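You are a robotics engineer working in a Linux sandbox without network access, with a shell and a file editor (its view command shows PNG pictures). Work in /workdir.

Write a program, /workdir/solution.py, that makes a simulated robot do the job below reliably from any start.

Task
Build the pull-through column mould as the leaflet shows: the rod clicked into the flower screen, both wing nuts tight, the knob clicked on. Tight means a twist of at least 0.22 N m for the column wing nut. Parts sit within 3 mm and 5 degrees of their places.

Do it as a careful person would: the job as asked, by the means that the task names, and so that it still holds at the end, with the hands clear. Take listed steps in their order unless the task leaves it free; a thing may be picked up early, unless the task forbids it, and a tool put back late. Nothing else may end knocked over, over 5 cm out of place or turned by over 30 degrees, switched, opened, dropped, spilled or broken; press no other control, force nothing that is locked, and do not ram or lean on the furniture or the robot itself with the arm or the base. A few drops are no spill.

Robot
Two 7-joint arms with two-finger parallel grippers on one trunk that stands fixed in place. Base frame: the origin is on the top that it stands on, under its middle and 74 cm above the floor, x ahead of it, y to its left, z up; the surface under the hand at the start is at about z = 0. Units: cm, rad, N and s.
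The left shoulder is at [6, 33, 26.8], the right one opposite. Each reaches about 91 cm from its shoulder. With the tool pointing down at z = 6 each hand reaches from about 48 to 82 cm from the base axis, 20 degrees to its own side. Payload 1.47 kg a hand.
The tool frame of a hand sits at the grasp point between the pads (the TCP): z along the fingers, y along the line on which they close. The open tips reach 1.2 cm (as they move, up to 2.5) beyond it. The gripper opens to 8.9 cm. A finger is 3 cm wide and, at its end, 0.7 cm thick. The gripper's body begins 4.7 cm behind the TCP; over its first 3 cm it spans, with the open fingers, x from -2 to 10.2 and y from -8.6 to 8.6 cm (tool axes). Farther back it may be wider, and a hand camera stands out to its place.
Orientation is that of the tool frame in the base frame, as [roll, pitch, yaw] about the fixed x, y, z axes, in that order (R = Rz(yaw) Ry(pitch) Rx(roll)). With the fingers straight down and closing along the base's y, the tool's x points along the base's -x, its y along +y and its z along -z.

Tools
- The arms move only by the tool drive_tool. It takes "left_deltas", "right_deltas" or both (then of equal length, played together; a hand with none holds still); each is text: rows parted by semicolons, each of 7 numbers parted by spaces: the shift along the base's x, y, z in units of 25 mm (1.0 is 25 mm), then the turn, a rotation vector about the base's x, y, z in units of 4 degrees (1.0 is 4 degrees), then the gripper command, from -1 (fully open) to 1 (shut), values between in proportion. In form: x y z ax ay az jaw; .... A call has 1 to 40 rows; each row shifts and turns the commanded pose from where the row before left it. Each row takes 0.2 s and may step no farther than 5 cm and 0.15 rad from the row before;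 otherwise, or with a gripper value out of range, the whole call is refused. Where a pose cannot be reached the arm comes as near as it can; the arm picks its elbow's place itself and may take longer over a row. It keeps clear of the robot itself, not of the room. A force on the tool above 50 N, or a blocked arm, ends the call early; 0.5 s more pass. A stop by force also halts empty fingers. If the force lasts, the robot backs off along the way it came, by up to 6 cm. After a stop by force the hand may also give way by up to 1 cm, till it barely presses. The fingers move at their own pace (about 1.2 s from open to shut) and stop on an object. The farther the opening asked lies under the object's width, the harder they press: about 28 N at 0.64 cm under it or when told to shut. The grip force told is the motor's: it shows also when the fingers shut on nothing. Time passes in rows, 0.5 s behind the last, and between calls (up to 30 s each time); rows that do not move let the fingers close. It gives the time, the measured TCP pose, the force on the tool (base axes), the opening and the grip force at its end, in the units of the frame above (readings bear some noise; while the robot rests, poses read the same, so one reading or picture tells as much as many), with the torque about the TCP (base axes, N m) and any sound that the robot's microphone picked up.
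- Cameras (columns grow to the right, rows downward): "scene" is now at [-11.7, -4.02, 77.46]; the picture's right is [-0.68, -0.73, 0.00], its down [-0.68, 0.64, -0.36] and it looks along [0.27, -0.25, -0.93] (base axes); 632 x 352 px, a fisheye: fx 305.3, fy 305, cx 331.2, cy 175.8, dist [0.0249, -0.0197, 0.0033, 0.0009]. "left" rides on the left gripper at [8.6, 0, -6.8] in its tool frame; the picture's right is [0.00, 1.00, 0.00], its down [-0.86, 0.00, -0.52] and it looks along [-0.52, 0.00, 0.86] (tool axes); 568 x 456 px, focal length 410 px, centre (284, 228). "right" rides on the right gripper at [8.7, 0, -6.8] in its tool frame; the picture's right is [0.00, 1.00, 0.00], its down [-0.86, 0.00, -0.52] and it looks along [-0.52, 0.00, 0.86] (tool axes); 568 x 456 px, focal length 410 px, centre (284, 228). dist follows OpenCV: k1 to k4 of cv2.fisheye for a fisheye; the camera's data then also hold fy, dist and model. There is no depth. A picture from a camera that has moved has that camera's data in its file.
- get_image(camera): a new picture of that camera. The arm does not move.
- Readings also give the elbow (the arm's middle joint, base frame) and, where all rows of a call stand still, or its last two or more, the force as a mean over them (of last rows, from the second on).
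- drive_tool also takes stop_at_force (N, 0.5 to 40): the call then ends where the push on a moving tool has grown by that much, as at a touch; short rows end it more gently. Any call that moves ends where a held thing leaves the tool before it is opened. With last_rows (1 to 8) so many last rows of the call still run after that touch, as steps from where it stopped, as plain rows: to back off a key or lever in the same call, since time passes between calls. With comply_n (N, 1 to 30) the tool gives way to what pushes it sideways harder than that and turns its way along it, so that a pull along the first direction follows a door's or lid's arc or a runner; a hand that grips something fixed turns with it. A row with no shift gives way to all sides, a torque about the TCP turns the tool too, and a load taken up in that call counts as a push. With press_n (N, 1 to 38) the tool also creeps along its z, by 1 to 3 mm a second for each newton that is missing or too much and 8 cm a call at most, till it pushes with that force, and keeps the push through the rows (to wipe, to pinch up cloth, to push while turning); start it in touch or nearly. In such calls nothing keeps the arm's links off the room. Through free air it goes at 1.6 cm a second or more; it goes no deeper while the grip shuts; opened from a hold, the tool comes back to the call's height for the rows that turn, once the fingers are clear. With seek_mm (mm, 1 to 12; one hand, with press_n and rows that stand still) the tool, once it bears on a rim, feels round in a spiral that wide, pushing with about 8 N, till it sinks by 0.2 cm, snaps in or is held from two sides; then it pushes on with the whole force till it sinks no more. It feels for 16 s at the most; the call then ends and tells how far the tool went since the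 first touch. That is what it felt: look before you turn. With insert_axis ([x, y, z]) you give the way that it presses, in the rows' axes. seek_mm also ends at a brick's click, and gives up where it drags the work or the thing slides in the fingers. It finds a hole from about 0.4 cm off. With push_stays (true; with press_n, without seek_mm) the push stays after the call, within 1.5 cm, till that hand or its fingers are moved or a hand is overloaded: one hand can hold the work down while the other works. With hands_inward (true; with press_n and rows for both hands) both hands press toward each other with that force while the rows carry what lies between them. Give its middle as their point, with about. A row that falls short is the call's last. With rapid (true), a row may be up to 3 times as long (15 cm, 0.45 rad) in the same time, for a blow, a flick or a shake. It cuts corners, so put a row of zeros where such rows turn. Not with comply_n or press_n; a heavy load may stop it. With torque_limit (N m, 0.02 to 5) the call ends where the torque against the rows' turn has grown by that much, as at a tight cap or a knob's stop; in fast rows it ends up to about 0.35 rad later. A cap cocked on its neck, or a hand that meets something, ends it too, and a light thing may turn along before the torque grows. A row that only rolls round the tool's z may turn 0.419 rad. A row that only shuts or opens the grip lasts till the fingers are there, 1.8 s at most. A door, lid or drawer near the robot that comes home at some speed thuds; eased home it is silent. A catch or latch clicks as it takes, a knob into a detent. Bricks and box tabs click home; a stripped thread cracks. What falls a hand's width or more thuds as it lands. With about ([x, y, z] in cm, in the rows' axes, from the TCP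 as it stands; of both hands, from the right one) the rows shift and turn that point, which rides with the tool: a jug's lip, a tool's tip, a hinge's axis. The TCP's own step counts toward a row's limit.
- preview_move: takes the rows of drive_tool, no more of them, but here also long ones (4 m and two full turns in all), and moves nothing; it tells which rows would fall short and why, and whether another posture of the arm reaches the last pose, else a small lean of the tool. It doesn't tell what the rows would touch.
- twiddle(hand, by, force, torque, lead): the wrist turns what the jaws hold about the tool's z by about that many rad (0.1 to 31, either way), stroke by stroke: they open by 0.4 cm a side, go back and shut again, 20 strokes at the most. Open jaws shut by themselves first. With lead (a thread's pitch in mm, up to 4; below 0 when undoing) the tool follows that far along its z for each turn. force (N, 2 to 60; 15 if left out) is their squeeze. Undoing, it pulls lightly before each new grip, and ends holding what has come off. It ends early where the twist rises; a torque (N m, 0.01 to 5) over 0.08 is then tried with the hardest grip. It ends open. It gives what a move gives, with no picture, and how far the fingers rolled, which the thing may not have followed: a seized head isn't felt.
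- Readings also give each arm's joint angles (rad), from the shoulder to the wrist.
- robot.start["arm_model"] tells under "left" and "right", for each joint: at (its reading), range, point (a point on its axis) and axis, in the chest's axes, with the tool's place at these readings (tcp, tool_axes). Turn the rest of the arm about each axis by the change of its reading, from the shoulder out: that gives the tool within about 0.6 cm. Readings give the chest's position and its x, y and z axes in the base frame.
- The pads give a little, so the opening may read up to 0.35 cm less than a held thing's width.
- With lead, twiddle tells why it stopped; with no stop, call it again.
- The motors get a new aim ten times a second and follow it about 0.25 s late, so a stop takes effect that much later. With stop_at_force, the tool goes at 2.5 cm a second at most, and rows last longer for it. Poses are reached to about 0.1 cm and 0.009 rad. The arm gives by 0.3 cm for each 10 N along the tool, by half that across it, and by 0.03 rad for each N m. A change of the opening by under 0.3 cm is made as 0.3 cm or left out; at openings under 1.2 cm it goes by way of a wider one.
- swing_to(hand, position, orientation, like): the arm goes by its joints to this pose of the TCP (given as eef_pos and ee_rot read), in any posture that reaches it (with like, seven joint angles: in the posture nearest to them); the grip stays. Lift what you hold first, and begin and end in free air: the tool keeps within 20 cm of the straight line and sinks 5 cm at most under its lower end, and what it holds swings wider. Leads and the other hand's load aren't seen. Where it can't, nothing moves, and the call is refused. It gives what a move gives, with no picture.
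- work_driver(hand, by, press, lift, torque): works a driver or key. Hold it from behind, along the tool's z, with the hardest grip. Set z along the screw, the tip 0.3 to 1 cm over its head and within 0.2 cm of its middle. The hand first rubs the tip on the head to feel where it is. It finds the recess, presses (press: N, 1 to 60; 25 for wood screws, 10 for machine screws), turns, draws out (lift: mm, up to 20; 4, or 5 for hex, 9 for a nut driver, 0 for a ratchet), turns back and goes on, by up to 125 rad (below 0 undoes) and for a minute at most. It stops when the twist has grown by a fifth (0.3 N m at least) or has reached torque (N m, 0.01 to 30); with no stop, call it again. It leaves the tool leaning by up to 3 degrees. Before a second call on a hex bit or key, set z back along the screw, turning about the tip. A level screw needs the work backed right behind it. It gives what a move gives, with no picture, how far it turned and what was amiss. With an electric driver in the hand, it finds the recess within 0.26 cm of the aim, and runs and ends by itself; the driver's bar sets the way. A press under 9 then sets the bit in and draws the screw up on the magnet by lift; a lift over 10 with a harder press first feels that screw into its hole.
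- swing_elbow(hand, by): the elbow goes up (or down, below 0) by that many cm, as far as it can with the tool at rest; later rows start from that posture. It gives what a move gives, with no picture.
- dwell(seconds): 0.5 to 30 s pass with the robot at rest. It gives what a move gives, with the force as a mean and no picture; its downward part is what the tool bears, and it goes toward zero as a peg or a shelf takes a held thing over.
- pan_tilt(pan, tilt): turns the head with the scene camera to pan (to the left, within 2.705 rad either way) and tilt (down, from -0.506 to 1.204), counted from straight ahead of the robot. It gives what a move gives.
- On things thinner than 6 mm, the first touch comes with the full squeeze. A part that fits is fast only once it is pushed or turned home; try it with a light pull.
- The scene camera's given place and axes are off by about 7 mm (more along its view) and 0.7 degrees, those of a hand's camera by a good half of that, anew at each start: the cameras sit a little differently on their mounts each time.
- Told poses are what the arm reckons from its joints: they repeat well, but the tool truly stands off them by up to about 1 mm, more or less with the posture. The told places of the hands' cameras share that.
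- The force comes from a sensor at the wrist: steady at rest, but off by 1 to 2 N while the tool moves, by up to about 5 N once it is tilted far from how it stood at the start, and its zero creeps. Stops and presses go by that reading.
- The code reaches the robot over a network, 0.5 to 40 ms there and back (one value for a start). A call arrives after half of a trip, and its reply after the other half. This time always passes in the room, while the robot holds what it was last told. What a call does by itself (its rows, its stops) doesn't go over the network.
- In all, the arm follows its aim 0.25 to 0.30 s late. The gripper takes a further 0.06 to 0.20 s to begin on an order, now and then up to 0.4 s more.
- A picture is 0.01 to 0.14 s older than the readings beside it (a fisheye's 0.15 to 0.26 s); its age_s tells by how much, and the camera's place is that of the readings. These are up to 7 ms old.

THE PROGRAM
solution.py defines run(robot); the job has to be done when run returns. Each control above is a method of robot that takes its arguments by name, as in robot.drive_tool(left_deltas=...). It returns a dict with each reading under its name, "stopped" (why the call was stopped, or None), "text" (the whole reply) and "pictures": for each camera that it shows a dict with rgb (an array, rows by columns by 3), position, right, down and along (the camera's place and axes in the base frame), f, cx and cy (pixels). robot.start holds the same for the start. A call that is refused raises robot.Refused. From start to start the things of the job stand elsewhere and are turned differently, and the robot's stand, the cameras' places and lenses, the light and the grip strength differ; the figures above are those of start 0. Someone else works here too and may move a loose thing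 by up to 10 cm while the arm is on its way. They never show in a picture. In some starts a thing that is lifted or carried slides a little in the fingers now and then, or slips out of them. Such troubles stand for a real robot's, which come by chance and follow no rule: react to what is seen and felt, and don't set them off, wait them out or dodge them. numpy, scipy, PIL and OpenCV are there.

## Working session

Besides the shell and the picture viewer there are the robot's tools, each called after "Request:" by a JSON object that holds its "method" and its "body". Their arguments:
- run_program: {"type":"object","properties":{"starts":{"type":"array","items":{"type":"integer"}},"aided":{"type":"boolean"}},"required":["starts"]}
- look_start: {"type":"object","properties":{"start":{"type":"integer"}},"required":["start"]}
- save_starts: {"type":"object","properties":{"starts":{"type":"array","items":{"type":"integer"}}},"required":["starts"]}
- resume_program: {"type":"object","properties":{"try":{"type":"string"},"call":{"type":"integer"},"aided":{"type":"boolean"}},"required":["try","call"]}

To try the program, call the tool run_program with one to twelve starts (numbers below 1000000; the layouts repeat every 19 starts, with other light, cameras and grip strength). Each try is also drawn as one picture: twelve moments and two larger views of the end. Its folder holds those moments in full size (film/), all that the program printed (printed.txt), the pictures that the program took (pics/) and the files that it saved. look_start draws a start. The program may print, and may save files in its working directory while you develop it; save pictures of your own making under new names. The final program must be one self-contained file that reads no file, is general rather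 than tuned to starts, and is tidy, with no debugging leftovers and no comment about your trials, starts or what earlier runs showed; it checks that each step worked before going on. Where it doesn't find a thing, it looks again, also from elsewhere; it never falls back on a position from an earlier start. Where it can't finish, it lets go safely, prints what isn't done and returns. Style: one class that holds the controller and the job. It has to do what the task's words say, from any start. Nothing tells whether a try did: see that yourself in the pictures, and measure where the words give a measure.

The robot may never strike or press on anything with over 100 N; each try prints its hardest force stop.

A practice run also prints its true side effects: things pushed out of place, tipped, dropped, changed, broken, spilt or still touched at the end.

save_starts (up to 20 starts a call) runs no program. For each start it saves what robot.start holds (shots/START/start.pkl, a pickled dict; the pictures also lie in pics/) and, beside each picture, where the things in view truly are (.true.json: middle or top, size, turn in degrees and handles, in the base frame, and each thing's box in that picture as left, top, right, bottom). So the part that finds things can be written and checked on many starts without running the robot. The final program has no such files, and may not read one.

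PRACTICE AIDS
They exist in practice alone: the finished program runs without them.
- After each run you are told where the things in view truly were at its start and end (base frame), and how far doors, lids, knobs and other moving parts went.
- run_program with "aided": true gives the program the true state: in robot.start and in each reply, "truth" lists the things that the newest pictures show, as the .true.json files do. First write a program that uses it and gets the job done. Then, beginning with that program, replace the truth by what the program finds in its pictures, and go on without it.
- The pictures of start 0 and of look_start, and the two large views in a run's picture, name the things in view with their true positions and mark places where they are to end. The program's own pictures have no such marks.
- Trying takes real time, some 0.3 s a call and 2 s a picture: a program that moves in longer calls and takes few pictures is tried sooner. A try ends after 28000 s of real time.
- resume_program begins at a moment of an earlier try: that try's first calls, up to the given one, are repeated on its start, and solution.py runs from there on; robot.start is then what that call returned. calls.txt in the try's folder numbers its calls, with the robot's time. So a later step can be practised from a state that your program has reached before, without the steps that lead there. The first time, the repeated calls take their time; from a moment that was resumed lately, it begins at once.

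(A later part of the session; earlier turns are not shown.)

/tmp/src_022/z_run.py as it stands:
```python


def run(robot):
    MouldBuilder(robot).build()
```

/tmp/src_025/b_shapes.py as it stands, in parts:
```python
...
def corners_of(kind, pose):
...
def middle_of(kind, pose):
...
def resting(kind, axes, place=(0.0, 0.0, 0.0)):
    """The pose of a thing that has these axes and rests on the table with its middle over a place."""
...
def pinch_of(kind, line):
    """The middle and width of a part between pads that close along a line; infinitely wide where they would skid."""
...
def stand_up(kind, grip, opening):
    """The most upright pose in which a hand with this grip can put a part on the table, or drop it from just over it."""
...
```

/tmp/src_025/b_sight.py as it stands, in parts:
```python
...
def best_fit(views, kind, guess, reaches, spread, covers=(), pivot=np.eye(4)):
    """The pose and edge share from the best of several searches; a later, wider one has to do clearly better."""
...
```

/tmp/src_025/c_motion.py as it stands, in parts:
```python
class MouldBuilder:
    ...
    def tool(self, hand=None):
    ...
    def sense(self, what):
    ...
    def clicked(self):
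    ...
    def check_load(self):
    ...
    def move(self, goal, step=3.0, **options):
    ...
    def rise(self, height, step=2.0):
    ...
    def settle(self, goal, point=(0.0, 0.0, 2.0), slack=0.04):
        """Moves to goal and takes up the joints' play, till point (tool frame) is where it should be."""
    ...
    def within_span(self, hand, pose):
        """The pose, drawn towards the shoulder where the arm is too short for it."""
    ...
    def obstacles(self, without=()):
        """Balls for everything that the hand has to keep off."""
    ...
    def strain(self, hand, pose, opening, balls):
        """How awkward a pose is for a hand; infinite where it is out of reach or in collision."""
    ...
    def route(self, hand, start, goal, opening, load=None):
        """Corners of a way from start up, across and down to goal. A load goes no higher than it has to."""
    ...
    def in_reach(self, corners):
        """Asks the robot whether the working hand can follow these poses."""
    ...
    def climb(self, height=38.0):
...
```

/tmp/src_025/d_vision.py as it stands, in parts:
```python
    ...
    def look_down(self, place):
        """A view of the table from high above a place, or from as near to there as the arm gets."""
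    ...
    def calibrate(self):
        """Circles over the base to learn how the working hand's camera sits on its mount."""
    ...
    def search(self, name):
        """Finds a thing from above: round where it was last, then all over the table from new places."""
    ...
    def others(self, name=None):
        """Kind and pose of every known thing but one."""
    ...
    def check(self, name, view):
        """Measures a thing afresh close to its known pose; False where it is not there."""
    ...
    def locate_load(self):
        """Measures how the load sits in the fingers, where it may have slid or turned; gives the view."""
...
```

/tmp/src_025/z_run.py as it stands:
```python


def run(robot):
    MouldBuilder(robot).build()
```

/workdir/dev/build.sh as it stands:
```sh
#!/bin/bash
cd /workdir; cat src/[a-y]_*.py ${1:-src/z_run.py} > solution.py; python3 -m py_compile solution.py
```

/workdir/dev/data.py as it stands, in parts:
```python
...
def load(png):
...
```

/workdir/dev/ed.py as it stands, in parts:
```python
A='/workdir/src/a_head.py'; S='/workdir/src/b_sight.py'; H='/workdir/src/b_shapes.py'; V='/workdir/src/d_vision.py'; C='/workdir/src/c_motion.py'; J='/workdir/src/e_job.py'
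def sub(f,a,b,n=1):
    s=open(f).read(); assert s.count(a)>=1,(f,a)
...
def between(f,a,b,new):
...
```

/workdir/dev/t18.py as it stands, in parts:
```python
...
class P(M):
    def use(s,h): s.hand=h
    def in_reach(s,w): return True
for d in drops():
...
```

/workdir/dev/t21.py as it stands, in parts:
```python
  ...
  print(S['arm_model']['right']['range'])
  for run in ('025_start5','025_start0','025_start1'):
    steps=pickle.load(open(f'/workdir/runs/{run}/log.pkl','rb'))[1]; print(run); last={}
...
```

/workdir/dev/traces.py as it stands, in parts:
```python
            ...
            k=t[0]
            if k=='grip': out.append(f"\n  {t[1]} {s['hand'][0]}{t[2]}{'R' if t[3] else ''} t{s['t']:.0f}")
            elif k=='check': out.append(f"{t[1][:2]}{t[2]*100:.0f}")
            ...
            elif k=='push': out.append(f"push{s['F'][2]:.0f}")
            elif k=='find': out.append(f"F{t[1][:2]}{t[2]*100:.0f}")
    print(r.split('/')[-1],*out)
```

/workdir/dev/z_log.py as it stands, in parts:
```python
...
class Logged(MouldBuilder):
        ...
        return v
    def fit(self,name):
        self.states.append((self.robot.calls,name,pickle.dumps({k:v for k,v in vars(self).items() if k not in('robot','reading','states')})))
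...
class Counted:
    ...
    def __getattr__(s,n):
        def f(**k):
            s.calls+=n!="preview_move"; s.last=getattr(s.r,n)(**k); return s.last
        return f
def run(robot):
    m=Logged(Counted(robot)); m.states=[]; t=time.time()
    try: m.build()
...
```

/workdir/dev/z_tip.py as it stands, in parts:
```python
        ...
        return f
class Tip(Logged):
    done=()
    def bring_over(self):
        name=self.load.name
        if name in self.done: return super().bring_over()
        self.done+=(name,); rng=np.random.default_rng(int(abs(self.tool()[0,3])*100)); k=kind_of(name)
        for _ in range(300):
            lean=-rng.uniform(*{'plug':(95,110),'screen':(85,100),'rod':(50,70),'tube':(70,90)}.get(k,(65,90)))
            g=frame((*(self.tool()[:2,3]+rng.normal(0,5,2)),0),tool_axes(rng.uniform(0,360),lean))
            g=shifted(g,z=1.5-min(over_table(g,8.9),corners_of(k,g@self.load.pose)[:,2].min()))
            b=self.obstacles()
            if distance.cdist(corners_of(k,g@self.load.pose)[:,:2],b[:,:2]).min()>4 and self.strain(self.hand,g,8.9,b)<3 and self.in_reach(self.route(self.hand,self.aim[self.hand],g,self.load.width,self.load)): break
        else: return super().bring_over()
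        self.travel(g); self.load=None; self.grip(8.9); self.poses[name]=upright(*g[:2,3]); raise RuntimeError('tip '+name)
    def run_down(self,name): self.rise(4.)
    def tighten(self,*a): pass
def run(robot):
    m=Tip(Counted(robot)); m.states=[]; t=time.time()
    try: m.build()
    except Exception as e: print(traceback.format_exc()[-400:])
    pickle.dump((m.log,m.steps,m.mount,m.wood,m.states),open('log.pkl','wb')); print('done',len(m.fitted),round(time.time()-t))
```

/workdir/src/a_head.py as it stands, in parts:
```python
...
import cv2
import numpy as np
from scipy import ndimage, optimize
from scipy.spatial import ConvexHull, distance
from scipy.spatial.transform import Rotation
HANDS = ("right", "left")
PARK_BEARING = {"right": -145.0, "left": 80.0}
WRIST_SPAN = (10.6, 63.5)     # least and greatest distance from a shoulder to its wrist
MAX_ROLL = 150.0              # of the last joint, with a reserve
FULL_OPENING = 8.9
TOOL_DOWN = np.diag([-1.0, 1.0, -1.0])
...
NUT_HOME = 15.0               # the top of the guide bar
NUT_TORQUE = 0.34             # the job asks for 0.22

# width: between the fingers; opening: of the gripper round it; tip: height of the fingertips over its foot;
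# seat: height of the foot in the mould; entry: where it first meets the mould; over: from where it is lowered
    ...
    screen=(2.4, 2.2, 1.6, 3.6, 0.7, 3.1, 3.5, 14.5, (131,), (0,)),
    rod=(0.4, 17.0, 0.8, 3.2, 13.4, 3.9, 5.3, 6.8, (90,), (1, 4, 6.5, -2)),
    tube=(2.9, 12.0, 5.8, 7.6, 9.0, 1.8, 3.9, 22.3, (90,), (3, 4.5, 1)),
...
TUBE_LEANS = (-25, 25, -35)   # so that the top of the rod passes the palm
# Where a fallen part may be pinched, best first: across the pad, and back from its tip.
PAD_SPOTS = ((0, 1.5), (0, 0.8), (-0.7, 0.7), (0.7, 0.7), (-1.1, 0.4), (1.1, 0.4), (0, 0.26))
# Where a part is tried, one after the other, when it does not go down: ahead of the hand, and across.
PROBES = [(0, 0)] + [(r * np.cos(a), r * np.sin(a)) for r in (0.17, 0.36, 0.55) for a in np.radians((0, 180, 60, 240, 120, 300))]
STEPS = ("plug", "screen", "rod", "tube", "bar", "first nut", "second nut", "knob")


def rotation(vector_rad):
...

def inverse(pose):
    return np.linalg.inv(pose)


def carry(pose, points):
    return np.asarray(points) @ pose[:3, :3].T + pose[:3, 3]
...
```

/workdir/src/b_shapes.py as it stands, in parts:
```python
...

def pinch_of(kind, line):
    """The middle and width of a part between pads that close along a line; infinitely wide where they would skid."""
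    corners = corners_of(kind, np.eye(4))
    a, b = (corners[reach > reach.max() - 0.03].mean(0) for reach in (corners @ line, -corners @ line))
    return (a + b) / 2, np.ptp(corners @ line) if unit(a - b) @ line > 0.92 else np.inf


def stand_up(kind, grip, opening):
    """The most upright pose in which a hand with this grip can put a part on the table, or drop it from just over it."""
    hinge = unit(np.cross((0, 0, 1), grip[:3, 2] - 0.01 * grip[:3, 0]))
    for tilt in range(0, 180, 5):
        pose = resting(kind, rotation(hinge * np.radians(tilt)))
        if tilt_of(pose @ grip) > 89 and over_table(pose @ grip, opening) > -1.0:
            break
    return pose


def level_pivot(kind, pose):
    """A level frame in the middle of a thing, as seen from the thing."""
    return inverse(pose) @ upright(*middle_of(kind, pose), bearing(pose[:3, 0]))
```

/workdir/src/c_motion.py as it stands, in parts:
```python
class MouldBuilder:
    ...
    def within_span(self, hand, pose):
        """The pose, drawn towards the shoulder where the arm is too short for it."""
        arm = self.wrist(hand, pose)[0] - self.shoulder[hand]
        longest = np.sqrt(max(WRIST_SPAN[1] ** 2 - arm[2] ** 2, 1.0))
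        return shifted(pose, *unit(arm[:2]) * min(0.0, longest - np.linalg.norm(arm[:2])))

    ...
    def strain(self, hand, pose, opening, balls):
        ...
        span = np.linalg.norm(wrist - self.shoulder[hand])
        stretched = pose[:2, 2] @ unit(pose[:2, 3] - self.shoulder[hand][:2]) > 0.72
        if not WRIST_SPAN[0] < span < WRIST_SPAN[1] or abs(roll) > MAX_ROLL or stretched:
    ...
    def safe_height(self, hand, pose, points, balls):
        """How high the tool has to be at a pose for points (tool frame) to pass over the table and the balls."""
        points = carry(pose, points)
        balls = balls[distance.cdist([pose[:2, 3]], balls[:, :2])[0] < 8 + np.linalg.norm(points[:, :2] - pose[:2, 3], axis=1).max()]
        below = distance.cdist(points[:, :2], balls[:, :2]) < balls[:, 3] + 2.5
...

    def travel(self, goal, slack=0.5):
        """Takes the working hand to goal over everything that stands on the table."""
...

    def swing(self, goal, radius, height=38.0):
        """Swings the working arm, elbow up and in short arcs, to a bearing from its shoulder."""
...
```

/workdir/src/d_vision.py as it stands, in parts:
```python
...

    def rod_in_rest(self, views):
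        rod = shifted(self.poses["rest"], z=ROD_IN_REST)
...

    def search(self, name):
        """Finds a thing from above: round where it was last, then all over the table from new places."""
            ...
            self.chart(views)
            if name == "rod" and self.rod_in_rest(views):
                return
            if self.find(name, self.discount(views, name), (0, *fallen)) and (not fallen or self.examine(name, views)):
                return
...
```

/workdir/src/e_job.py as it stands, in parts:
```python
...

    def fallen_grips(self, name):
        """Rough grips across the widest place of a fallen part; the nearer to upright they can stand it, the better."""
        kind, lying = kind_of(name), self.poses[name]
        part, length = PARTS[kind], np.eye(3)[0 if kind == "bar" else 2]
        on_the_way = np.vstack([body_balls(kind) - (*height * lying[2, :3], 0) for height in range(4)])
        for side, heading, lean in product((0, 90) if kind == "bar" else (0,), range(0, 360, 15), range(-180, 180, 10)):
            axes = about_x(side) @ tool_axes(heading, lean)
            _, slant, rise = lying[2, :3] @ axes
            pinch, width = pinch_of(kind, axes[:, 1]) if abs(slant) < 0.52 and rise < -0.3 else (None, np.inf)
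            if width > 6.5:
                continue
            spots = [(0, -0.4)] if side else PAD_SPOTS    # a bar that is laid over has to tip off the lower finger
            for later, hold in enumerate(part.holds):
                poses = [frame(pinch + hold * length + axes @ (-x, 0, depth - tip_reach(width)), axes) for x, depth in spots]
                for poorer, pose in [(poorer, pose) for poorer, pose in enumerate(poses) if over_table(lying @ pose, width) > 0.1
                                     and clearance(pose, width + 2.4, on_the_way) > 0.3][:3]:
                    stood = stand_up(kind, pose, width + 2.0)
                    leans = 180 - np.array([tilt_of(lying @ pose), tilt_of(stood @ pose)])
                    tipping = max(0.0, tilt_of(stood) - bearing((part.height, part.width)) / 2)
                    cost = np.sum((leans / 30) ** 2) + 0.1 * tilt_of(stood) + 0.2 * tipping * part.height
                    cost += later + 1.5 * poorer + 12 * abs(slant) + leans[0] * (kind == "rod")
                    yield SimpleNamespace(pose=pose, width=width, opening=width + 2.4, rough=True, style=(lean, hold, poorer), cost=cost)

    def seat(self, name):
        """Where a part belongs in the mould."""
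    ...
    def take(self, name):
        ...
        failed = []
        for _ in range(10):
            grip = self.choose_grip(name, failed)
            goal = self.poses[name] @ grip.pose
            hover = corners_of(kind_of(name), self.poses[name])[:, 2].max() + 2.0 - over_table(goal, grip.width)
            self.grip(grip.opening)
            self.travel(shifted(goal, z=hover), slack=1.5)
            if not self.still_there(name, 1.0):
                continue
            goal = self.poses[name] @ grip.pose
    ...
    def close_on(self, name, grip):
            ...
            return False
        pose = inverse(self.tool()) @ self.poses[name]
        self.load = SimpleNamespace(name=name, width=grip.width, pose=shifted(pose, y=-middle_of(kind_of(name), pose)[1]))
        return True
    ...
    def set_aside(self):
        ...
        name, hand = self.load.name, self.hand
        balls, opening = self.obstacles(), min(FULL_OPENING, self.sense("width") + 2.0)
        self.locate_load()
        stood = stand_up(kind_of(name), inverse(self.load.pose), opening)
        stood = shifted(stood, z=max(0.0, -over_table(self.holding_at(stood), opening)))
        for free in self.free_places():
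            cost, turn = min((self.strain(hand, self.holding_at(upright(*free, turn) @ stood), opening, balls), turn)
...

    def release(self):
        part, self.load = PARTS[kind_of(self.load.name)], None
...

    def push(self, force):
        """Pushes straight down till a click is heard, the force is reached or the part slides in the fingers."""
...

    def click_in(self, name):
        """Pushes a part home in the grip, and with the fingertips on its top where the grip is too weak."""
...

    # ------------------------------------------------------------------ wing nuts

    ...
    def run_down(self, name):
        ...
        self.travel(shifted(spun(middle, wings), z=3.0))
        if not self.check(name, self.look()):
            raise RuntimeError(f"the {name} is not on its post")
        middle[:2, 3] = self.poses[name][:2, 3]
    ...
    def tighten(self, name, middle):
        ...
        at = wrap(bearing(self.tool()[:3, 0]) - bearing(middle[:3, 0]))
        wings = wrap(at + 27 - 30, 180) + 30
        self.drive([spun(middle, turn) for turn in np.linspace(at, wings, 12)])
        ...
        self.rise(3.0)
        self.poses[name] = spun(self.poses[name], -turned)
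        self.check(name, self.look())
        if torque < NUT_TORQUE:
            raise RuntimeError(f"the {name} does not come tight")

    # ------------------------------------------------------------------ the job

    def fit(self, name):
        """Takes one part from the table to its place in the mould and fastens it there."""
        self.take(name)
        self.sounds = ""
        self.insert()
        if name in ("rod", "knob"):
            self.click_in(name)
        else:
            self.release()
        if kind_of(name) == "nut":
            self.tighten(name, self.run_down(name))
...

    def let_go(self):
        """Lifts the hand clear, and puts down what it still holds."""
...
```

```bash
cd /workdir && python3 - <<'E'
import sys; sys.path.insert(0,'dev')
from ed import *
sub(A,'''PARK_BEARING = {"right": -145.0, "left": 80.0}
''','''PARK_BEARING = {"right": -145.0, "left": 80.0}
READY_BEARING = {"right": 29.0, "left": -16.0}
HIGH_UP = 38.0                # a hand at this height is clear of everything
''')
sub(A,'''def inverse(pose):
    return np.linalg.inv(pose)


''','')
sub(A,'''import numpy as np
''','''import numpy as np
from numpy.linalg import inv as inverse
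''')
sub(A,"(90,), (1, 4, 6.5, -2)),","(90,), (6, 4, 1.5)),")
sub(A,"PAD_SPOTS = ((0, 1.5), (0, 0.8), (-0.7, 0.7), (0.7, 0.7),","PAD_SPOTS = ((0, 1.5), (0, 0.9), (0, 0.62), (-0.7, 0.62), (0.7, 0.62),")
between(H,'def stand_up','def level_pivot','''def stand_up(kind, grip, opening):
    """The best pose for a hand with this grip to let a part go in: near to upright, and on or just over the table."""
    hinge, options = unit(np.cross((0, 0, 1), grip[:3, 2] - 0.01 * grip[:3, 0])), []
    for tilt in range(0, 180, 5):
        pose = resting(kind, rotation(hinge * np.radians(tilt)))
        drop = max(0.0, 0.05 - over_table(pose @ grip, opening))
        if tilt_of(pose @ grip) > 89:
            options.append((tilt + 30 * drop + 30 * drop ** 2, shifted(pose, z=drop)))
            if not drop:
                break
    return min(options, key=lambda option: option[0])[1]


''')
sub(C,"@ unit(pose[:2, 3] - self.shoulder[hand][:2]) > 0.72","@ unit(pose[:2, 3] - self.shoulder[hand][:2]) > 0.15 - 0.8 * pose[2, 2]")
sub(C,'''        """How high the tool has to be at a pose for points (tool frame) to pass over the table and the balls."""
        points = carry(pose, points)
''','''        """How high the tool has to be at a pose for the wrist and points (tool frame) to pass over the balls."""
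        wrist = self.wrist(hand, pose)[0]
        points = np.vstack([carry(pose, points), wrist + list(product((-4, 4), (-4, 4), [-6]))])
''')
sub(C,'''        arm = self.wrist(hand, pose)[0] - self.shoulder[hand]
        cramped''','''        arm = wrist - self.shoulder[hand]
        cramped''')
between(C,'    def travel(','    def in_reach','''    def lift_elbow(self):
        """Swings the elbow back up where it has drifted to one side."""
        shoulder = self.shoulder[self.hand]
        sideways = about_z(bearing(self.wrist(self.hand, self.tool())[0] - shoulder))[:, 1]
        if abs((self.sense("elbow") - shoulder) @ sideways) > 12.0:
            self.note(self.robot.swing_elbow(hand=self.hand, by=30.0))
            self.check_load()

    def travel(self, goal, slack=0.5):
        """Takes the working hand to goal over everything that stands on the table, with the elbow kept up."""
        corners = self.route(self.hand, self.aim[self.hand], goal, float(self.sense("width")), self.load)
        while corners:
            leg, corners = [self.aim[self.hand]] + corners[:10], corners[10:]
            steps = [pose for a, b in zip(leg, leg[1:]) if not np.allclose(a, b)
                     for pose in ramp(a, b, 3.0 if self.load else 4.0, 0.14)]
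            free = self.drive(steps)
            miss, sag = self.miss(leg[-1]), leg[-1][2, 3] - self.tool()[2, 3]
            if not free or sag > 3.0 or miss > slack + 3.0 * bool(corners):
                raise RuntimeError(f"the {self.hand} hand did not get to {np.round(goal[:3, 3], 1)}")
            self.lift_elbow()

''')
between(C,'    def swing(',None,'''    def climb(self, height=HIGH_UP):
        """Lifts the hand straight up; False where it does not get there."""
        start = self.aim[self.hand]
        if start[2, 3] < height:
            steps = [self.within_span(self.hand, pose) for pose in ramp(start, shifted(start, z=height - start[2, 3]))]
            self.drive(steps)
            self.miss(steps[-1])
            self.lift_elbow()
        return self.tool()[2, 3] > height - 4.0

    def swing(self, goal, radius):
        """Swings the working arm, high up and in short arcs, to a bearing from its shoulder."""
        hand = self.hand
        if not (self.climb() or self.climb()):
            raise RuntimeError(f"the {hand} hand cannot be lifted clear")
        start = bearing(self.tool()[:3, 3] - self.shoulder[hand])
        for angle in np.linspace(start, goal, int(abs(goal - start) / 70) + 2)[1:]:
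            position = (*self.shoulder[hand][:2] + radius * about_z(angle)[:2, 0], HIGH_UP)
            orientation = Rotation.from_matrix(tool_axes(angle + 180)).as_euler("xyz")
            first_joint = np.radians(angle) * self.robot.start["arm_model"][hand]["axis"][0][2]
            self.note(self.robot.swing_to(hand=hand, position=list(map(float, position)), orientation=orientation.tolist(),
                                          like=[float(first_joint), 0.0, 0.0, 1.7, 0.0, 1.5, 0.0]))
            self.aim[hand] = self.tool()

    def nearest_hand(self, place):
        return min(HANDS, key=lambda hand: np.linalg.norm(place[:2] - self.shoulder[hand][:2]) + 15.0 * (hand != self.hand))

    def use(self, hand):
        """Makes hand the working one, with its upper arm untwisted, and parks the other."""
        if hand != self.hand:
            self.swing(PARK_BEARING[self.hand], 52.0)
            self.hand = hand
            self.swing(READY_BEARING[hand], 38.0)
        elif abs(self.sense("joint angles")[2]) > 1.0:
            self.swing(READY_BEARING[hand], 38.0)
        if "base" in self.poses and hand not in self.calibrated:
            self.calibrate()
''')
# vision
between(V,'    def rod_in_rest','    def search(','''    def seen_at(self, name, pose, views):
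        """Whether a part stands in a pose, give or take its turn; where it does, that is noted."""
        kind = kind_of(name)
        play = np.array((0.3, 0.3, 0.6 * (kind == "nut"), 0, 0, LOOKS[kind].turn))
        fit, share = best_fit(views, kind, pose, [0.3 * play, play], np.minimum(play, 9) / 3, self.others(name))
        self.trace("check", name, share, fit)
        there = share > LOOKS[kind].close and apart(fit, pose) < 0.4
        if there:
            self.poses[name] = frame(pose[:3, 3], fit[:3, :3])
        return there

    def rod_in_rest(self, views):
        return self.seen_at("rod", shifted(self.poses["rest"], z=ROD_IN_REST), views)

    def on_seat(self, name, views):
        """Whether a part that was last at its seat in the mould is seen to sit there."""
        seat = self.seat(name)
        there = apart(self.poses[name], seat) < 5.0 and self.seen_at(name, seat, views)
        self.fitted = [other for other in self.fitted if other != name] + [name] * int(there)
        return there

''')
sub(V,'''            if name == "rod" and self.rod_in_rest(views):
                return
''','''            if near and fallen and (self.on_seat(name, views) or name == "rod" and self.rod_in_rest(views)):
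                return
''')
# job
sub(J,"stood = stand_up(kind, pose, width + 2.0)","stood = stand_up(kind, pose, width + 1.2)")
sub(J,"+ 0.2 * tipping * part.height\n","+ 0.2 * tipping * part.height\n                    cost += 3 * corners_of(kind, stood)[:, 2].min()\n")
sub(J,'''        pose = inverse(self.tool()) @ self.poses[name]
        self.load''','''        pose = inverse(grip.pose) if grip.rough else inverse(self.tool()) @ self.poses[name]
        self.load''')
sub(J,'''self.sense("width") + 2.0)
        self.locate_load()
        stood = stand_up(kind_of(name), inverse(self.load.pose), opening)
        stood = shifted(stood, z=max(0.0, -over_table(self.holding_at(stood), opening)))
''','''self.sense("width") + 1.2)
        stood = stand_up(kind_of(name), inverse(self.load.pose), opening)
''')
sub(J,'''slack=1.5)
                self.locate_load()
                if any(''','''slack=1.5)
                if any(''')
sub(J,'''        for _ in range(10):
            grip = self.choose_grip''','''        for _ in range(10):
            if name == "rod" and tilt_of(self.poses[name]) > 25:
                self.search("rest")    # it is to be stood up there
            grip = self.choose_grip''')
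between(J,'    def release(','    def push(','')
between(J,'    def click_in(','    # ------------------------------------------------------------------ wing','''    def place(self, name):
        """Takes a part from the table to its seat, and sees that it stays there."""
        part = PARTS[kind_of(name)]
        self.take(name)
        self.sounds = ""
        self.insert()
        if name in CLICKING:
            self.push(26.0)
        self.load = None
        self.grip(part.width + 1.2)
        self.rise(part.height - part.tip + 2.0)
        if not self.on_seat(name, [self.look()]):
            raise RuntimeError(f"the {name} is not seen on its seat")

    def press_home(self, name):
        """Pushes a part that has not clicked in the grip with the fingertips on its top."""
        self.grip(0.0)
        top = self.seat(name)[:3, 3] + (0, 0, PARTS[name].height + tip_reach(0.0))
        pose = frame(top, tool_axes(bearing(top - self.shoulder[self.hand]) + 180))
        self.travel(shifted(pose, z=2.0))
        self.settle(shifted(pose, z=1.0))
        self.move(shifted(pose, z=-0.5), 0.2, stop_at_force=4)
        self.push(30.0)
        self.rise(2.0)
        if not self.clicked():
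            raise RuntimeError(f"the {name} does not click")

''')
sub(A,'''"second nut", "knob")
''','''"second nut", "knob")
CLICKING = ("rod", "knob")
''')
sub(J,'''        self.poses[name] = spun(self.poses[name], -turned)
        self.check(name, self.look())
        if torque < NUT_TORQUE:
            raise RuntimeError(f"the {name} does not come tight")
''','''        self.poses[name] = spun(self.poses[name], WING_PLAY - turned)
        if torque < NUT_TORQUE or not self.check(name, self.look()):
            raise RuntimeError(f"the {name} does not come tight on the bar")
''')
sub(J,"wrap(at + 27 - 30, 180)","wrap(at + WING_PLAY - 30, 180)")
sub(A,'''NUT_TORQUE = 0.34             # the job asks for 0.22
''','''NUT_TORQUE = 0.34             # the job asks for 0.22
WING_PLAY = 27.0              # the fingers turn this far round a nut before they push its wings
''')
between(J,'    def fit(','    def let_go','''    def fit(self, name):
        """Brings one part to its seat, unless it is there already, and fastens it."""
        if name not in self.fitted:
            self.place(name)
        if name in CLICKING and not self.clicked():
            self.press_home(name)
        if kind_of(name) == "nut":
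            self.tighten(name, self.run_down(name))

''')
E
sed -i 's/s.calls+=n!="preview_move"/s.calls+=1/' dev/z_log.py dev/z_tip.py
dev/build.sh dev/z_log.py; cat dev/t18.py | head -30; cat dev/fake.py | head -50
```

```text
from t14 import *
class P(M):
    def use(s,h): s.hand=h
    def in_reach(s,w): return True
for d in drops():
    key=(d.run,tuple(d.o['centre']))
    if key not in FIT or d.o['tilt']<25: continue
    m=setup(d); m.__class__=P; p=m.poses[d.name]=FIT[key]; out=f"{d.run[9:]} {d.kind} {d.o['tilt']} {d.o['centre']} {p[:3,2].round(1)}|"
    try:
        g=m.choose_grip(d.name,[]); st=stand_up(d.kind,g.pose,g.width+2)
        if tilt_of(st)<12: continue
        out+=f" {m.hand[0]} {'R'*g.rough} {g.style} w{g.width:.1f} pick {180-tilt_of(p@g.pose):.0f} put {180-tilt_of(st@g.pose):.0f} res {tilt_of(st):.0f}"
    except RuntimeError as e: out+=' NONE'
    G=list(m.fallen_grips(d.name)); out+=f' n{len(G)} bestres {min([tilt_of(stand_up(d.kind,g.pose,g.width+2)) for g in G],default=-1):.0f}'
    for n,b in [('leaf',m.leaflets),('clut',m.clutter)]+[(n,m.bodies([k for k in m.poses if k!=n])) for n in m.poses if n!=d.name]:
        c=[clearance(p@g.pose,g.opening,b) for g in G]
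        if c and np.mean(np.array(c)<.25)>.3: out+=f' {n}:{np.mean(np.array(c)<.25):.1f}/{max(c):.1f}'
    print(out)
import pickle,sys,numpy as np
sys.path.insert(0,'/workdir')
from solution import *
np.set_printoptions(precision=2,suppress=True,linewidth=170)
class Fake:
    class Refused(Exception): pass
    def __init__(s,n): s.start=pickle.load(open(f'/workdir/shots/{n}/start.pkl','rb'))
```

```bash
cd /workdir && python3 - <<'E'
import sys; sys.path.insert(0,'dev')
from ed import *
sub(V,'''self.poses[name] = frame(pose[:3, 3], fit[:3, :3])''','''self.poses[name] = fit if LOOKS[kind].turn else pose''')
sub(J,'''        if not self.check(name, self.look()):
            raise RuntimeError(f"the {name} is not on its post")''','''        if not self.on_seat(name, [self.look()]):
            raise RuntimeError(f"the {name} is not on its post")''')
sub(V,'''        seat = self.seat(name)
        there =''','''        seat = upright(*self.seat(name)[:3, 3], bearing(self.poses["base" if name == "bar" else name][:3, 0]))
        there =''')
E
dev/build.sh dev/z_log.py; cd dev; sed -i 's/width+2)/width+1.2)/g; s/        if tilt_of(st)<12: continue/        pass/; s/res {tilt_of(st):.0f}"/res {tilt_of(st):.0f} drop {corners_of(d.kind,st)[:,2].min():.1f}"; print(out); continue/' t18.py; time python3 t18.py | cut -c1-150
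```

```text
19 tube 90 [52.5, 2.1, 2.9] [-1.   0.2  0. ]| r R (50, 3, 0) w5.8 pick 40 put 50 res 0 drop 0.0
19 nut 90 [51.7, -33.1, 0.8] [0.8 0.6 0. ]| NONE n30 bestres 0 leaf:1.0/-0.8
19 nut 90 [23.3, -25.4, 0.8] [ 1.  -0.2 -0. ]| r R (-60, 0, 6) w3.7 pick 30 put 35 res 25 drop 0.1
19 rod 90 [32.6, -12.6, 0.4] [-0.7 -0.7 -0. ]| NONE n6 bestres 0 base:0.7/0.5 screen:1.0/-0.8
20 tube 90 [43.5, 21.9, 2.9] [ 0.3 -1.  -0. ]| r R (70, 1, 3) w5.8 pick 36 put 60 res 10 drop 0.0
20 knob 89 [46.9, -10.8, 1.3] [0.3 1.  0. ]| r R (-80, 0, 1) w2.7 pick 8 put 65 res 15 drop 0.0
20 nut 90 [31.1, 0.4, 0.8] [ 0.3 -1.   0. ]| r R (-140, 0, 5) w3.7 pick 50 put 65 res 75 drop 0.0
20 bar 180 [33.3, -39.0, 0.6] [0. 0. 1.]| r  (0, 0.0) w2.2 pick 0 put 0 res 0 drop 0.0
20 rod 90 [40.4, -1.4, 0.4] [ 0.6  0.8 -0. ]| r R (-90, 4, 7) w0.8 pick 0 put 90 res 0 drop 0.0
24 tube 90 [41.0, -26.4, 4.7] [0.4 0.9 0. ]| r R (-40, 4.5, 1) w5.8 pick 50 put 40 res 0 drop 0.0
24 knob 87 [51.9, -41.6, 1.3] [-0.7 -0.7  0. ]| r R (40, 0, 3) w2.7 pick 48 put 40 res 0 drop 0.0
24 bar 180 [23.8, -8.3, 0.6] [ 0. -0.  1.]| r  (0, -3.0) w2.2 pick 0 put 0 res 0 drop 0.0
24 rod 90 [45.1, -8.0, 0.4] [ 0.8  0.6 -0. ]| r R (-90, 6, 7) w0.8 pick 0 put 90 res 0 drop 0.0
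26 tube 90 [22.2, -7.8, 2.9] [-0.1  1.   0. ]| r R (-50, 4.5, 1) w5.8 pick 40 put 50 res 0 drop 0.0
26 knob 111 [42.4, -15.4, 3.0] [-0.4 -0.8 -0.3]| NONE n356 bestres 0 base:1.0/-0.3 screen:0.4/1.5
26 rod 103 [34.7, -8.9, 2.2] [-0.9 -0.4 -0.2]| r R (90, 4, 2) w0.8 pick 13 put 90 res 0 drop 0.0
31 tube 90 [33.5, -18.2, 2.9] [ 0.5  0.8 -0. ]| r R (-100, 3, 1) w5.8 pick 10 put 90 res 10 drop 0.0
31 knob 89 [42.1, -13.3, 1.3] [ 0.9 -0.5  0. ]| r R (-80, 0, 3) w2.7 pick 8 put 70 res 10 drop 0.0
31 nut 90 [43.1, -48.1, 0.8] [ 1.   0.2 -0. ]| r R (-90, 0, 5) w3.7 pick 5 put 70 res 20 drop 0.0
31 bar 166 [31.2, -25.8, 2.1] [-0.2  0.1  1. ]| l R (0, -6.5) w2.2 pick 12 put 0 res 0 drop 0.0
31 rod 85 [43.2, -24.2, 2.0] [-1.  -0.   0.1]| NONE n983 bestres 0 base:1.0/0.1 bar:0.4/4.2
34 tube 90 [32.8, -1.1, 2.9] [-1.   0.2  0. ]| r R (-50, 3, 0) w5.8 pick 40 put 50 res 0 drop 0.0
34 plug 170 [38.1, -1.1, 1.0] [-0.   0.2 -1. ]| r R (-130, 0, 4) w6.2 pick 43 put 65 res 65 drop 0.0
34 nut 90 [42.5, -23.4, 2.2] [ 0.9  0.4 -0.1]| NONE n208 bestres 0 base:0.9/0.5
34 rod 90 [37.0, -16.1, 2.3] [-0.9 -0.4 -0. ]| r R (70, 6, 2) w0.8 pick 20 put 70 res 0 drop 0.0
36 tube 90 [49.5, -11.8, 2.9] [ 0.3  1.  -0. ]| r R (-70, 1, 2) w5.8 pick 36 put 70 res 0 drop 0.0
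36 plug 171 [46.6, -13.1, 1.0] [ 0.2  0.  -1. ]| l R (170, 0, 1) w6.2 pick 0 put 45 res 125 drop 0.0
36 screen 131 [48.3, -23.6, 1.3] [-0.6  0.4 -0.7]| r R (-140, 0, 2) w4.8 pick 9 put 65 res 75 drop 0.0
36 knob 87 [8.6, -18.1, 1.3] [-0.2 -1.   0. ]| r R (100, 0, 2) w2.7 pick 12 put 45 res 55 drop 0.1
36 nut 180 [22.7, -34.1, 1.0] [-0. -0. -1.]| r R (-150, 0, 2) w1.6 pick 30 put 65 res 85 drop 0.0
36 nut 75 [37.6, -32.8, 1.0] [0.5 0.9 0. ]| NONE n6 bestres 20 base:1.0/0.2
36 rod 90 [15.6, -6.1, 0.4] [-0.4 -0.9 -0. ]| r R (90, 6, 7) w0.8 pick 0 put 90 res 0 drop 0.0
37 screen 131 [6.6, 17.0, 1.3] [ 0.4 -0.7 -0.7]| l R (-100, 0, 1) w4.8 pick 31 put 60 res 40 drop 0.0
37 knob 87 [23.4, -29.6, 1.3] [-0.1  1.   0. ]| r R (-70, 0, 2) w2.7 pick 18 put 65 res 5 drop 0.0
37 nut 90 [39.8, -16.9, 0.8] [-1.  -0.3 -0. ]| r R (50, 0, 5) w3.7 pick 40 put 35 res 15 drop 0.1
37 nut 90 [21.7, -21.7, 0.8] [ 0.5 -0.9 -0. ]| r R (50, 0, 5) w3.7 pick 40 put 35 res 15 drop 0.1
37 bar 90 [28.1, -13.7, 1.1] [ 0.8  0.6 -0. ]| r R (-160, -3, 0) w1.2 pick 20 put 60 res 30 drop 0.0
37 rod 90 [30.1, 0.5, 0.4] [ 0.7  0.8 -0. ]| r R (-90, 6, 7) w0.8 pick 0 put 90 res 0 drop 0.0
real	0m38.980s
user	0m39.070s
sys	0m0.069s
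```

```bash
cd /workdir/dev && cat > t22.py <<'E'
from v1 import *
log,steps,mount,wood,states=new_log('025_start0'); ims=[]
for l in log:
    if 1623<l['t']<2620 and l['tool'][2,3]<4:
        v=mk(l,mount[l['hand']],wood[l['hand']]); p=l['poses']['first nut']; s=steps[l['step']+1]
        g=[t for x in steps[:l['step']] for t in x.get('trace',[]) if t[0]=='grip'][-1][2]
        o=[[o for o in x['truth'] if 'wing nut' in o['name'] and np.linalg.norm(o['centre']-s['tool'][:3,3])<9][0] for x in (l,s)]
        print(l['t'],g,'tips',carry(inverse(l['tool'])@p,[(1.86,0,1.5),(-1.86,0,1.5)]).ravel(),'err',middle_of('nut',p)-o[0]['centre'],'w',s['w'],s['g'],'moved',np.subtract(o[1]['centre'],o[0]['centre'])@l['tool'][:3,:3])
        ims.append(crop(v,middle_of('nut',p),150,330,str(l['t']),[('nut',p)]))
save(ims[0:1]+ims[4:5]+ims[11:12]+ims[13:14],4)
E
python3 t22.py
```

```text
1639.5 (-50, 0, 5) tips [ 1.43 -1.78  2.47  0.81  1.82  1.74] err [ 0.07 -0.1  -0.  ] w 2.67 0.2 moved [-0.35 -0.27  0.3 ]
1693.8 (-60, 0, 5) tips [ 1.34 -1.8   2.51  0.86  1.79  1.68] err [ 0.15 -0.18 -0.  ] w 2.88 3.5 moved [-0.1  -0.19 -0.04]
1749.9 (-50, 0, 5) tips [ 1.4  -1.81  2.45  0.78  1.78  1.71] err [ 0.2  -0.09 -0.  ] w 2.93 4.5 moved [-0.24 -0.17 -0.05]
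1805.3 (-50, 0, 5) tips [ 1.42 -1.77  2.44  0.81  1.82  1.69] err [ 0.22 -0.17 -0.  ] w 2.84 6.0 moved [-0.07 -0.12 -0.2 ]
1859.6 (-90, 0, 4) tips [-1.12 -1.8   2.55 -1.14  1.8   1.6 ] err [ 0.03 -0.1  -0.  ] w 2.76 1.8 moved [-0.07 -0.29  0.03]
1912.6 (-90, 0, 4) tips [-1.09 -1.9   2.56 -1.12  1.7   1.61] err [ 0.02 -0.13 -0.  ] w 2.8 1.8 moved [-0.02 -0.1   0.01]
1965.5 (-70, 0, 5) tips [ 1.24 -1.82  2.51  0.89  1.77  1.61] err [ 0.14 -0.07 -0.  ] w 2.88 4.0 moved [ 0.03 -0.22 -0.1 ]
2018.5 (-60, 0, 5) tips [ 1.31 -1.81  2.51  0.83  1.78  1.66] err [ 0.16 -0.11 -0.  ] w 2.88 3.1 moved [-0.07 -0.2  -0.06]
2070.0 (-90, 0, 4) tips [-1.14 -1.79  2.61 -1.14  1.8   1.65] err [ 0.1 -0.1 -0. ] w 2.76 1.0 moved [-0.03 -0.3   0.03]
2121.5 (-90, 0, 4) tips [-1.14 -1.82  2.52 -1.13  1.77  1.56] err [ 0.09 -0.12 -0.  ] w 2.8 2.2 moved [-0.02 -0.3   0.03]
2214.4 (-90, 0, 4) tips [-1.07 -1.87  2.63 -1.07  1.72  1.68] err [ 0.1  -0.03 -0.  ] w 2.72 0.7 moved [-0.01 -0.3   0.03]
2269.8 (-90, 0, 6) tips [ 0.03 -1.78  2.74  0.03  1.82  1.79] err [ 0.1 -0.1 -0. ] w 2.67 0.2 moved [ 0.   -0.3   0.04]
2321.2 (-90, 0, 4) tips [-1.13 -1.77  2.52 -1.14  1.82  1.57] err [ 0.04 -0.07 -0.  ] w 2.8 2.7 moved [-0.07 -0.31  0.03]
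2376.0 (-90, 0, 6) tips [ 0.01 -1.86  2.21  0.    1.86  2.23] err [ 0.1  -0.05 -0.  ] w 2.93 5.7 moved [ 0.02 -0.18 -0.12]
2430.6 (-90, 0, 4) tips [-1.12 -1.81  2.55 -1.15  1.79  1.61] err [ 0.08 -0.04 -0.  ] w 2.76 1.6 moved [-0.04 -0.31  0.03]
2484.6 (-60, 0, 5) tips [ 1.35 -1.82  2.45  0.84  1.77  1.63] err [ 0.15 -0.02 -0.  ] w 2.88 4.7 moved [-0.06 -0.2  -0.19]
2540.1 (-60, 0, 5) tips [ 1.34 -1.77  2.46  0.82  1.82  1.63] err [ 0.15 -0.06 -0.  ] w 2.93 6.4 moved [-0.03 -0.17 -0.33]
2595.0 (-70, 0, 5) tips [ 1.08 -1.84  2.06  1.04  1.88  2.07] err [ 0.08 -0.05 -0.  ] w 3.79 26.6 moved [0. 0. 0.]
```

View /workdir/dev/m.png

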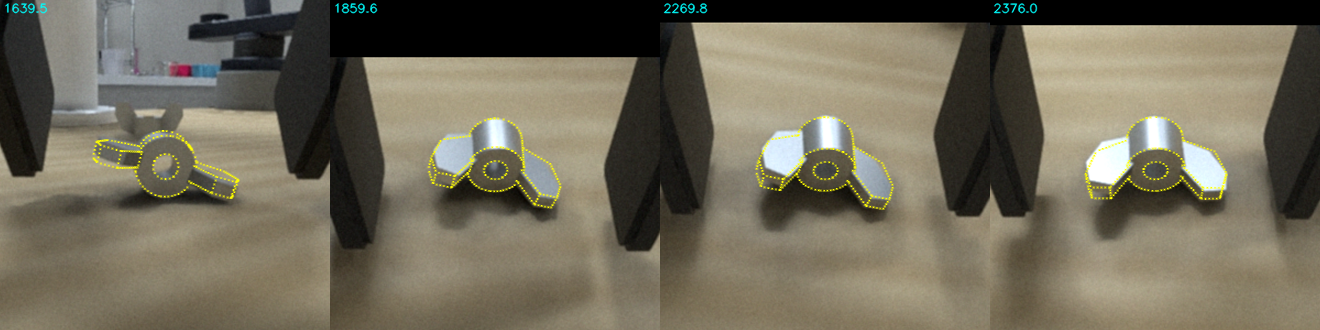

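```bash
cd /workdir && python3 - <<'E'
import sys; sys.path.insert(0,'dev')
from ed import *
between(A,'# Where a fallen part may be pinched','# Where a part is tried','')
sub(A,"(90,), (6, 4, 1.5)),","(90,), (6, 4, 1.5, -1.5)),")
between(H,'def pinch_of','def stand_up','''def pinch_of(kind, line):
    """Where pads that close along a line touch a part, and how far apart; infinitely far where they would skid."""
    corners = corners_of(kind, np.eye(4))
    a, b = (corners[reach > reach.max() - 0.03].mean(0) for reach in (corners @ line, -corners @ line))
    return np.array([a, b]), np.ptp(corners @ line) if unit(a - b) @ line > 0.92 else np.inf


def pinch_poses(lying, axes, contacts, width):
    """Tool poses that pinch a part at two contacts and keep off the table, each with the contacts' margin on the pads."""
    for offset in (0.0, -0.6, 0.6, -1.05, 1.05):
        at_tips = frame(contacts.mean(0) - axes @ (offset, 0, tip_reach(width)), axes)
        height = min(over_table(lying @ at_tips, opening) for opening in (width, width + 2.4))
        for depth in set(np.minimum((1.5, 0.9, 0.45), (0.03 - height) / (lying[2, :3] @ axes[:, 2]))):
            pose = at_tips @ frame((0, 0, depth))
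            x, _, z = carry(inverse(pose), contacts).T
            margin = min(1.5 - np.abs(x).max(), tip_reach(width) - z.max())
            if margin > 0.2:
                yield pose, margin


''')
between(J,'    def fallen_grips','    def seat(','''    def fallen_grips(self, name):
        """Rough grips across the widest place of a fallen part; the nearer to upright they can stand it, the better."""
        kind, lying = kind_of(name), self.poses[name]
        part, length = PARTS[kind], np.eye(3)[0 if kind == "bar" else 2]
        on_the_way = np.vstack([body_balls(kind) - (*height * lying[2, :3], 0) for height in range(4)])
        for side, heading, lean in product((0, 90) if kind == "bar" else (0,), range(0, 360, 15), range(-180, 180, 10)):
            axes = about_x(side) @ tool_axes(heading, lean)
            _, slant, rise = lying[2, :3] @ axes
            contacts, width = pinch_of(kind, axes[:, 1]) if abs(slant) < 0.52 and rise < -0.3 else (None, np.inf)
            for later, hold in enumerate(part.holds if width < 6.5 else ()):
                shift = hold * length - 0.8 * axes[:, 2] * bool(side)    # a bar on its side is taken by its upper edge
                for pose, margin in pinch_poses(lying, axes, contacts + shift, width):
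                    if clearance(pose, width + 2.4, on_the_way) > 0.3:
                        stood = stand_up(kind, pose, width + 1.2)
                        leans = 180 - np.array([tilt_of(lying @ pose), tilt_of(stood @ pose)])
                        tipping = max(0.0, tilt_of(stood) - bearing((part.height, part.width)) / 2)
                        cost = 0.1 * tilt_of(stood) + 0.2 * tipping * part.height + 3 * corners_of(kind, stood)[:, 2].min()
                        cost += np.sum((leans / 30) ** 2) + later + 4 / margin + 12 * abs(slant) + leans[0] * (kind == "rod")
                        yield SimpleNamespace(pose=pose, width=width, opening=width + 2.4, rough=True,
                                              style=(lean, hold, round(margin, 2)), cost=cost)

''')
E
dev/build.sh dev/z_log.py; cd dev; time python3 t18.py | sed 's/np.float64//' | cut -c1-150
```

```text
19 tube 90 [52.5, 2.1, 2.9] [-1.   0.2  0. ]| r R (50, 3, (1.5)) w5.8 pick 40 put 50 res 0 drop 0.0
19 nut 90 [51.7, -33.1, 0.8] [0.8 0.6 0. ]| NONE n54 bestres 0 leaf:1.0/-0.8
19 nut 90 [23.3, -25.4, 0.8] [ 1.  -0.2 -0. ]| r R (-80, 0, (0.53)) w3.7 pick 10 put 60 res 20 drop 0.4
19 rod 90 [32.6, -12.6, 0.4] [-0.7 -0.7 -0. ]| NONE n40 bestres 0 base:0.8/1.5 screen:0.8/2.2
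20 tube 90 [43.5, 21.9, 2.9] [ 0.3 -1.  -0. ]| r R (70, 1, (0.45)) w5.8 pick 36 put 60 res 10 drop 0.0
20 knob 89 [46.9, -10.8, 1.3] [0.3 1.  0. ]| r R (-50, 0, (0.9)) w2.7 pick 38 put 45 res 5 drop 0.1
20 nut 90 [31.1, 0.4, 0.8] [ 0.3 -1.   0. ]| r R (120, 0, (0.27)) w3.7 pick 30 put 40 res 80 drop 0.0
20 bar 180 [33.3, -39.0, 0.6] [0. 0. 1.]| r  (0, 0.0) w2.2 pick 0 put 0 res 0 drop 0.0
20 rod 90 [40.4, -1.4, 0.4] [ 0.6  0.8 -0. ]| r R (-90, 6, (0.24)) w0.8 pick 0 put 90 res 0 drop 0.0
24 tube 90 [41.0, -26.4, 4.7] [0.4 0.9 0. ]| r R (-50, 4.5, (0.9)) w5.8 pick 40 put 50 res 0 drop 0.0
24 knob 87 [51.9, -41.6, 1.3] [-0.7 -0.7  0. ]| r R (40, 0, (0.9)) w2.7 pick 48 put 35 res 5 drop 0.0
24 bar 180 [23.8, -8.3, 0.6] [ 0. -0.  1.]| r  (0, -3.0) w2.2 pick 0 put 0 res 0 drop 0.0
24 rod 90 [45.1, -8.0, 0.4] [ 0.8  0.6 -0. ]| r R (-90, 6, (0.24)) w0.8 pick 0 put 90 res 0 drop 0.0
26 tube 90 [22.2, -7.8, 2.9] [-0.1  1.   0. ]| r R (-50, 4.5, (0.9)) w5.8 pick 40 put 50 res 0 drop 0.0
26 knob 111 [42.4, -15.4, 3.0] [-0.4 -0.8 -0.3]| NONE n1439 bestres 0 base:1.0/0.1 screen:0.4/1.5
26 rod 103 [34.7, -8.9, 2.2] [-0.9 -0.4 -0.2]| r R (90, 4, (0.83)) w0.8 pick 13 put 90 res 0 drop 0.0
31 tube 90 [33.5, -18.2, 2.9] [ 0.5  0.8 -0. ]| r R (-90, 3, (0.9)) w5.8 pick 0 put 90 res 0 drop 0.0
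31 knob 89 [42.1, -13.3, 1.3] [ 0.9 -0.5  0. ]| r R (-80, 0, (0.9)) w2.7 pick 8 put 70 res 10 drop 0.0
31 nut 90 [43.1, -48.1, 0.8] [ 1.   0.2 -0. ]| r R (-90, 0, (0.31)) w3.7 pick 10 put 70 res 20 drop 0.0
31 bar 166 [31.2, -25.8, 2.1] [-0.2  0.1  1. ]| l R (0, -6.5) w2.2 pick 12 put 0 res 0 drop 0.0
31 rod 85 [43.2, -24.2, 2.0] [-1.  -0.   0.1]| NONE n4021 bestres 0 base:1.0/0.3 bar:0.4/5.0
34 tube 90 [32.8, -1.1, 2.9] [-1.   0.2  0. ]| r R (-50, 3, (1.5)) w5.8 pick 40 put 50 res 0 drop 0.0
34 plug 170 [38.1, -1.1, 1.0] [-0.   0.2 -1. ]| r R (-130, 0, (0.7)) w6.2 pick 43 put 65 res 65 drop 0.0
34 nut 90 [42.5, -23.4, 2.2] [ 0.9  0.4 -0.1]| r R (-80, 0, (0.45)) w3.7 pick 17 put 65 res 15 drop 0.0
34 rod 90 [37.0, -16.1, 2.3] [-0.9 -0.4 -0. ]| r R (90, 6, (0.45)) w0.8 pick 0 put 90 res 0 drop 0.0
36 tube 90 [49.5, -11.8, 2.9] [ 0.3  1.  -0. ]| r R (-60, 3, (0.76)) w5.8 pick 41 put 60 res 0 drop 0.0
36 plug 171 [46.6, -13.1, 1.0] [ 0.2  0.  -1. ]| l R (170, 0, (0.9)) w6.2 pick 0 put 40 res 130 drop 0.0
36 screen 131 [48.3, -23.6, 1.3] [-0.6  0.4 -0.7]| r R (-130, 0, (0.45)) w4.8 pick 1 put 70 res 60 drop 0.0
36 knob 87 [8.6, -18.1, 1.3] [-0.2 -1.   0. ]| r R (100, 0, (0.9)) w2.7 pick 12 put 45 res 55 drop 0.0
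36 nut 180 [22.7, -34.1, 1.0] [-0. -0. -1.]| r R (-140, 0, (0.5)) w1.6 pick 40 put 65 res 75 drop 0.1
36 nut 75 [37.6, -32.8, 1.0] [0.5 0.9 0. ]| NONE n0 bestres -1
36 rod 90 [15.6, -6.1, 0.4] [-0.4 -0.9 -0. ]| r R (90, 6, (0.24)) w0.8 pick 0 put 90 res 0 drop 0.0
37 screen 131 [6.6, 17.0, 1.3] [ 0.4 -0.7 -0.7]| l R (-100, 0, (0.9)) w4.8 pick 31 put 65 res 35 drop 0.0
37 knob 87 [23.4, -29.6, 1.3] [-0.1  1.   0. ]| r R (-50, 0, (0.9)) w2.7 pick 38 put 45 res 5 drop 0.1
37 nut 90 [39.8, -16.9, 0.8] [-1.  -0.3 -0. ]| r R (50, 0, (0.45)) w3.7 pick 40 put 35 res 15 drop 0.1
37 nut 90 [21.7, -21.7, 0.8] [ 0.5 -0.9 -0. ]| r R (50, 0, (0.45)) w3.7 pick 40 put 35 res 15 drop 0.1
37 bar 90 [28.1, -13.7, 1.1] [ 0.8  0.6 -0. ]| r R (-160, -3, (1.34)) w1.2 pick 20 put 60 res 30 drop 0.0
37 rod 90 [30.1, 0.5, 0.4] [ 0.7  0.8 -0. ]| r R (-90, 6, (0.24)) w0.8 pick 0 put 90 res 0 drop 0.0
real	1m52.485s
user	1m52.517s
sys	0m0.048s
```

```bash
cd /workdir && python3 - <<'E'
s=open('dev/z_log.py').read(); i=s.index('def run(robot)')
tip='''class Tip(Logged):
    done=()
    def bring_over(self):
        name=self.load.name
        if name in self.done or name not in TIP: return super().bring_over()
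        self.done+=(name,); rng=np.random.default_rng(int(abs(self.tool()[0,3])*100)); k=kind_of(name)
        for _ in range(600):
            lean=-rng.uniform(*{'plug':(100,120),'screen':(95,110),'rod':(50,70),'tube':(70,90)}.get(k,(75,95)))
            g=frame((*(.5*self.tool()[:2,3]+(15,-8)+rng.normal(0,7,2)),0),tool_axes(rng.uniform(0,360),lean))
            g=shifted(g,z=1.5-min(over_table(g,8.9),corners_of(k,g@self.load.pose)[:,2].min()))
            b=self.obstacles()
            if g[0,3]>18 and distance.cdist(corners_of(k,g@self.load.pose)[:,:2],b[:,:2]).min()>4 and self.strain(self.hand,g,8.9,b)<3 and self.in_reach(self.route(self.hand,self.aim[self.hand],g,self.load.width,self.load)): break
        else: return super().bring_over()
        self.travel(g); self.load=None; self.grip(8.9); self.poses[name]=upright(*g[:2,3]); raise RuntimeError('tip '+name)
    def probe(self,name,tag):
        keep=dict(self.poses); place=self.seat(name)[:2,3]
        across = about_z(bearing(place - self.shoulder[self.hand][:2]))[:2, 1]
        views = [self.look_down(place + 7.0 * side * across) for side in (-1, 1)]
        self.seen_at(name,self.seat(name),views); self.poses=keep; t=self.steps[-1]['trace'].pop(); self.trace('seat',name,tag,t[2],apart(t[3],self.seat(name)))
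    def place(self,name):
        if PROBE and name not in self.done: self.probe(name,'neg')
        super().place(name)
        if PROBE: self.probe(name,'pos')
    def push(self,force):
        if force>26 or not PROBE: super().push(force)
TIP=STEPS; PROBE=True
'''
open('dev/z_tip.py','w').write(s[:i]+tip+s[i:].replace('m=Logged','m=Tip'))
t=open('dev/traces.py').read()
t=t.replace("""            elif k=='find'""","""            elif k=='seat': out.append(f"[{t[2]} {t[1][:2]}{t[3]*100:.0f}/{t[4]:.1f}]")
            elif k=='examine': out.append(f"X{t[2]*100:.0f}/{np.degrees(np.arccos(min(1,t[3][2,2]))):.0f}")
            elif k=='find'""").replace("{t[2]}{'R'","{tuple(map(float,t[2]))}{'R'").replace("*out)","*[o.replace('.0,',',').replace('.0)',')').replace(', ',',') for o in out])")
open('dev/traces.py','w').write(t)
E
dev/build.sh dev/z_tip.py
```

```text
(no output)
```

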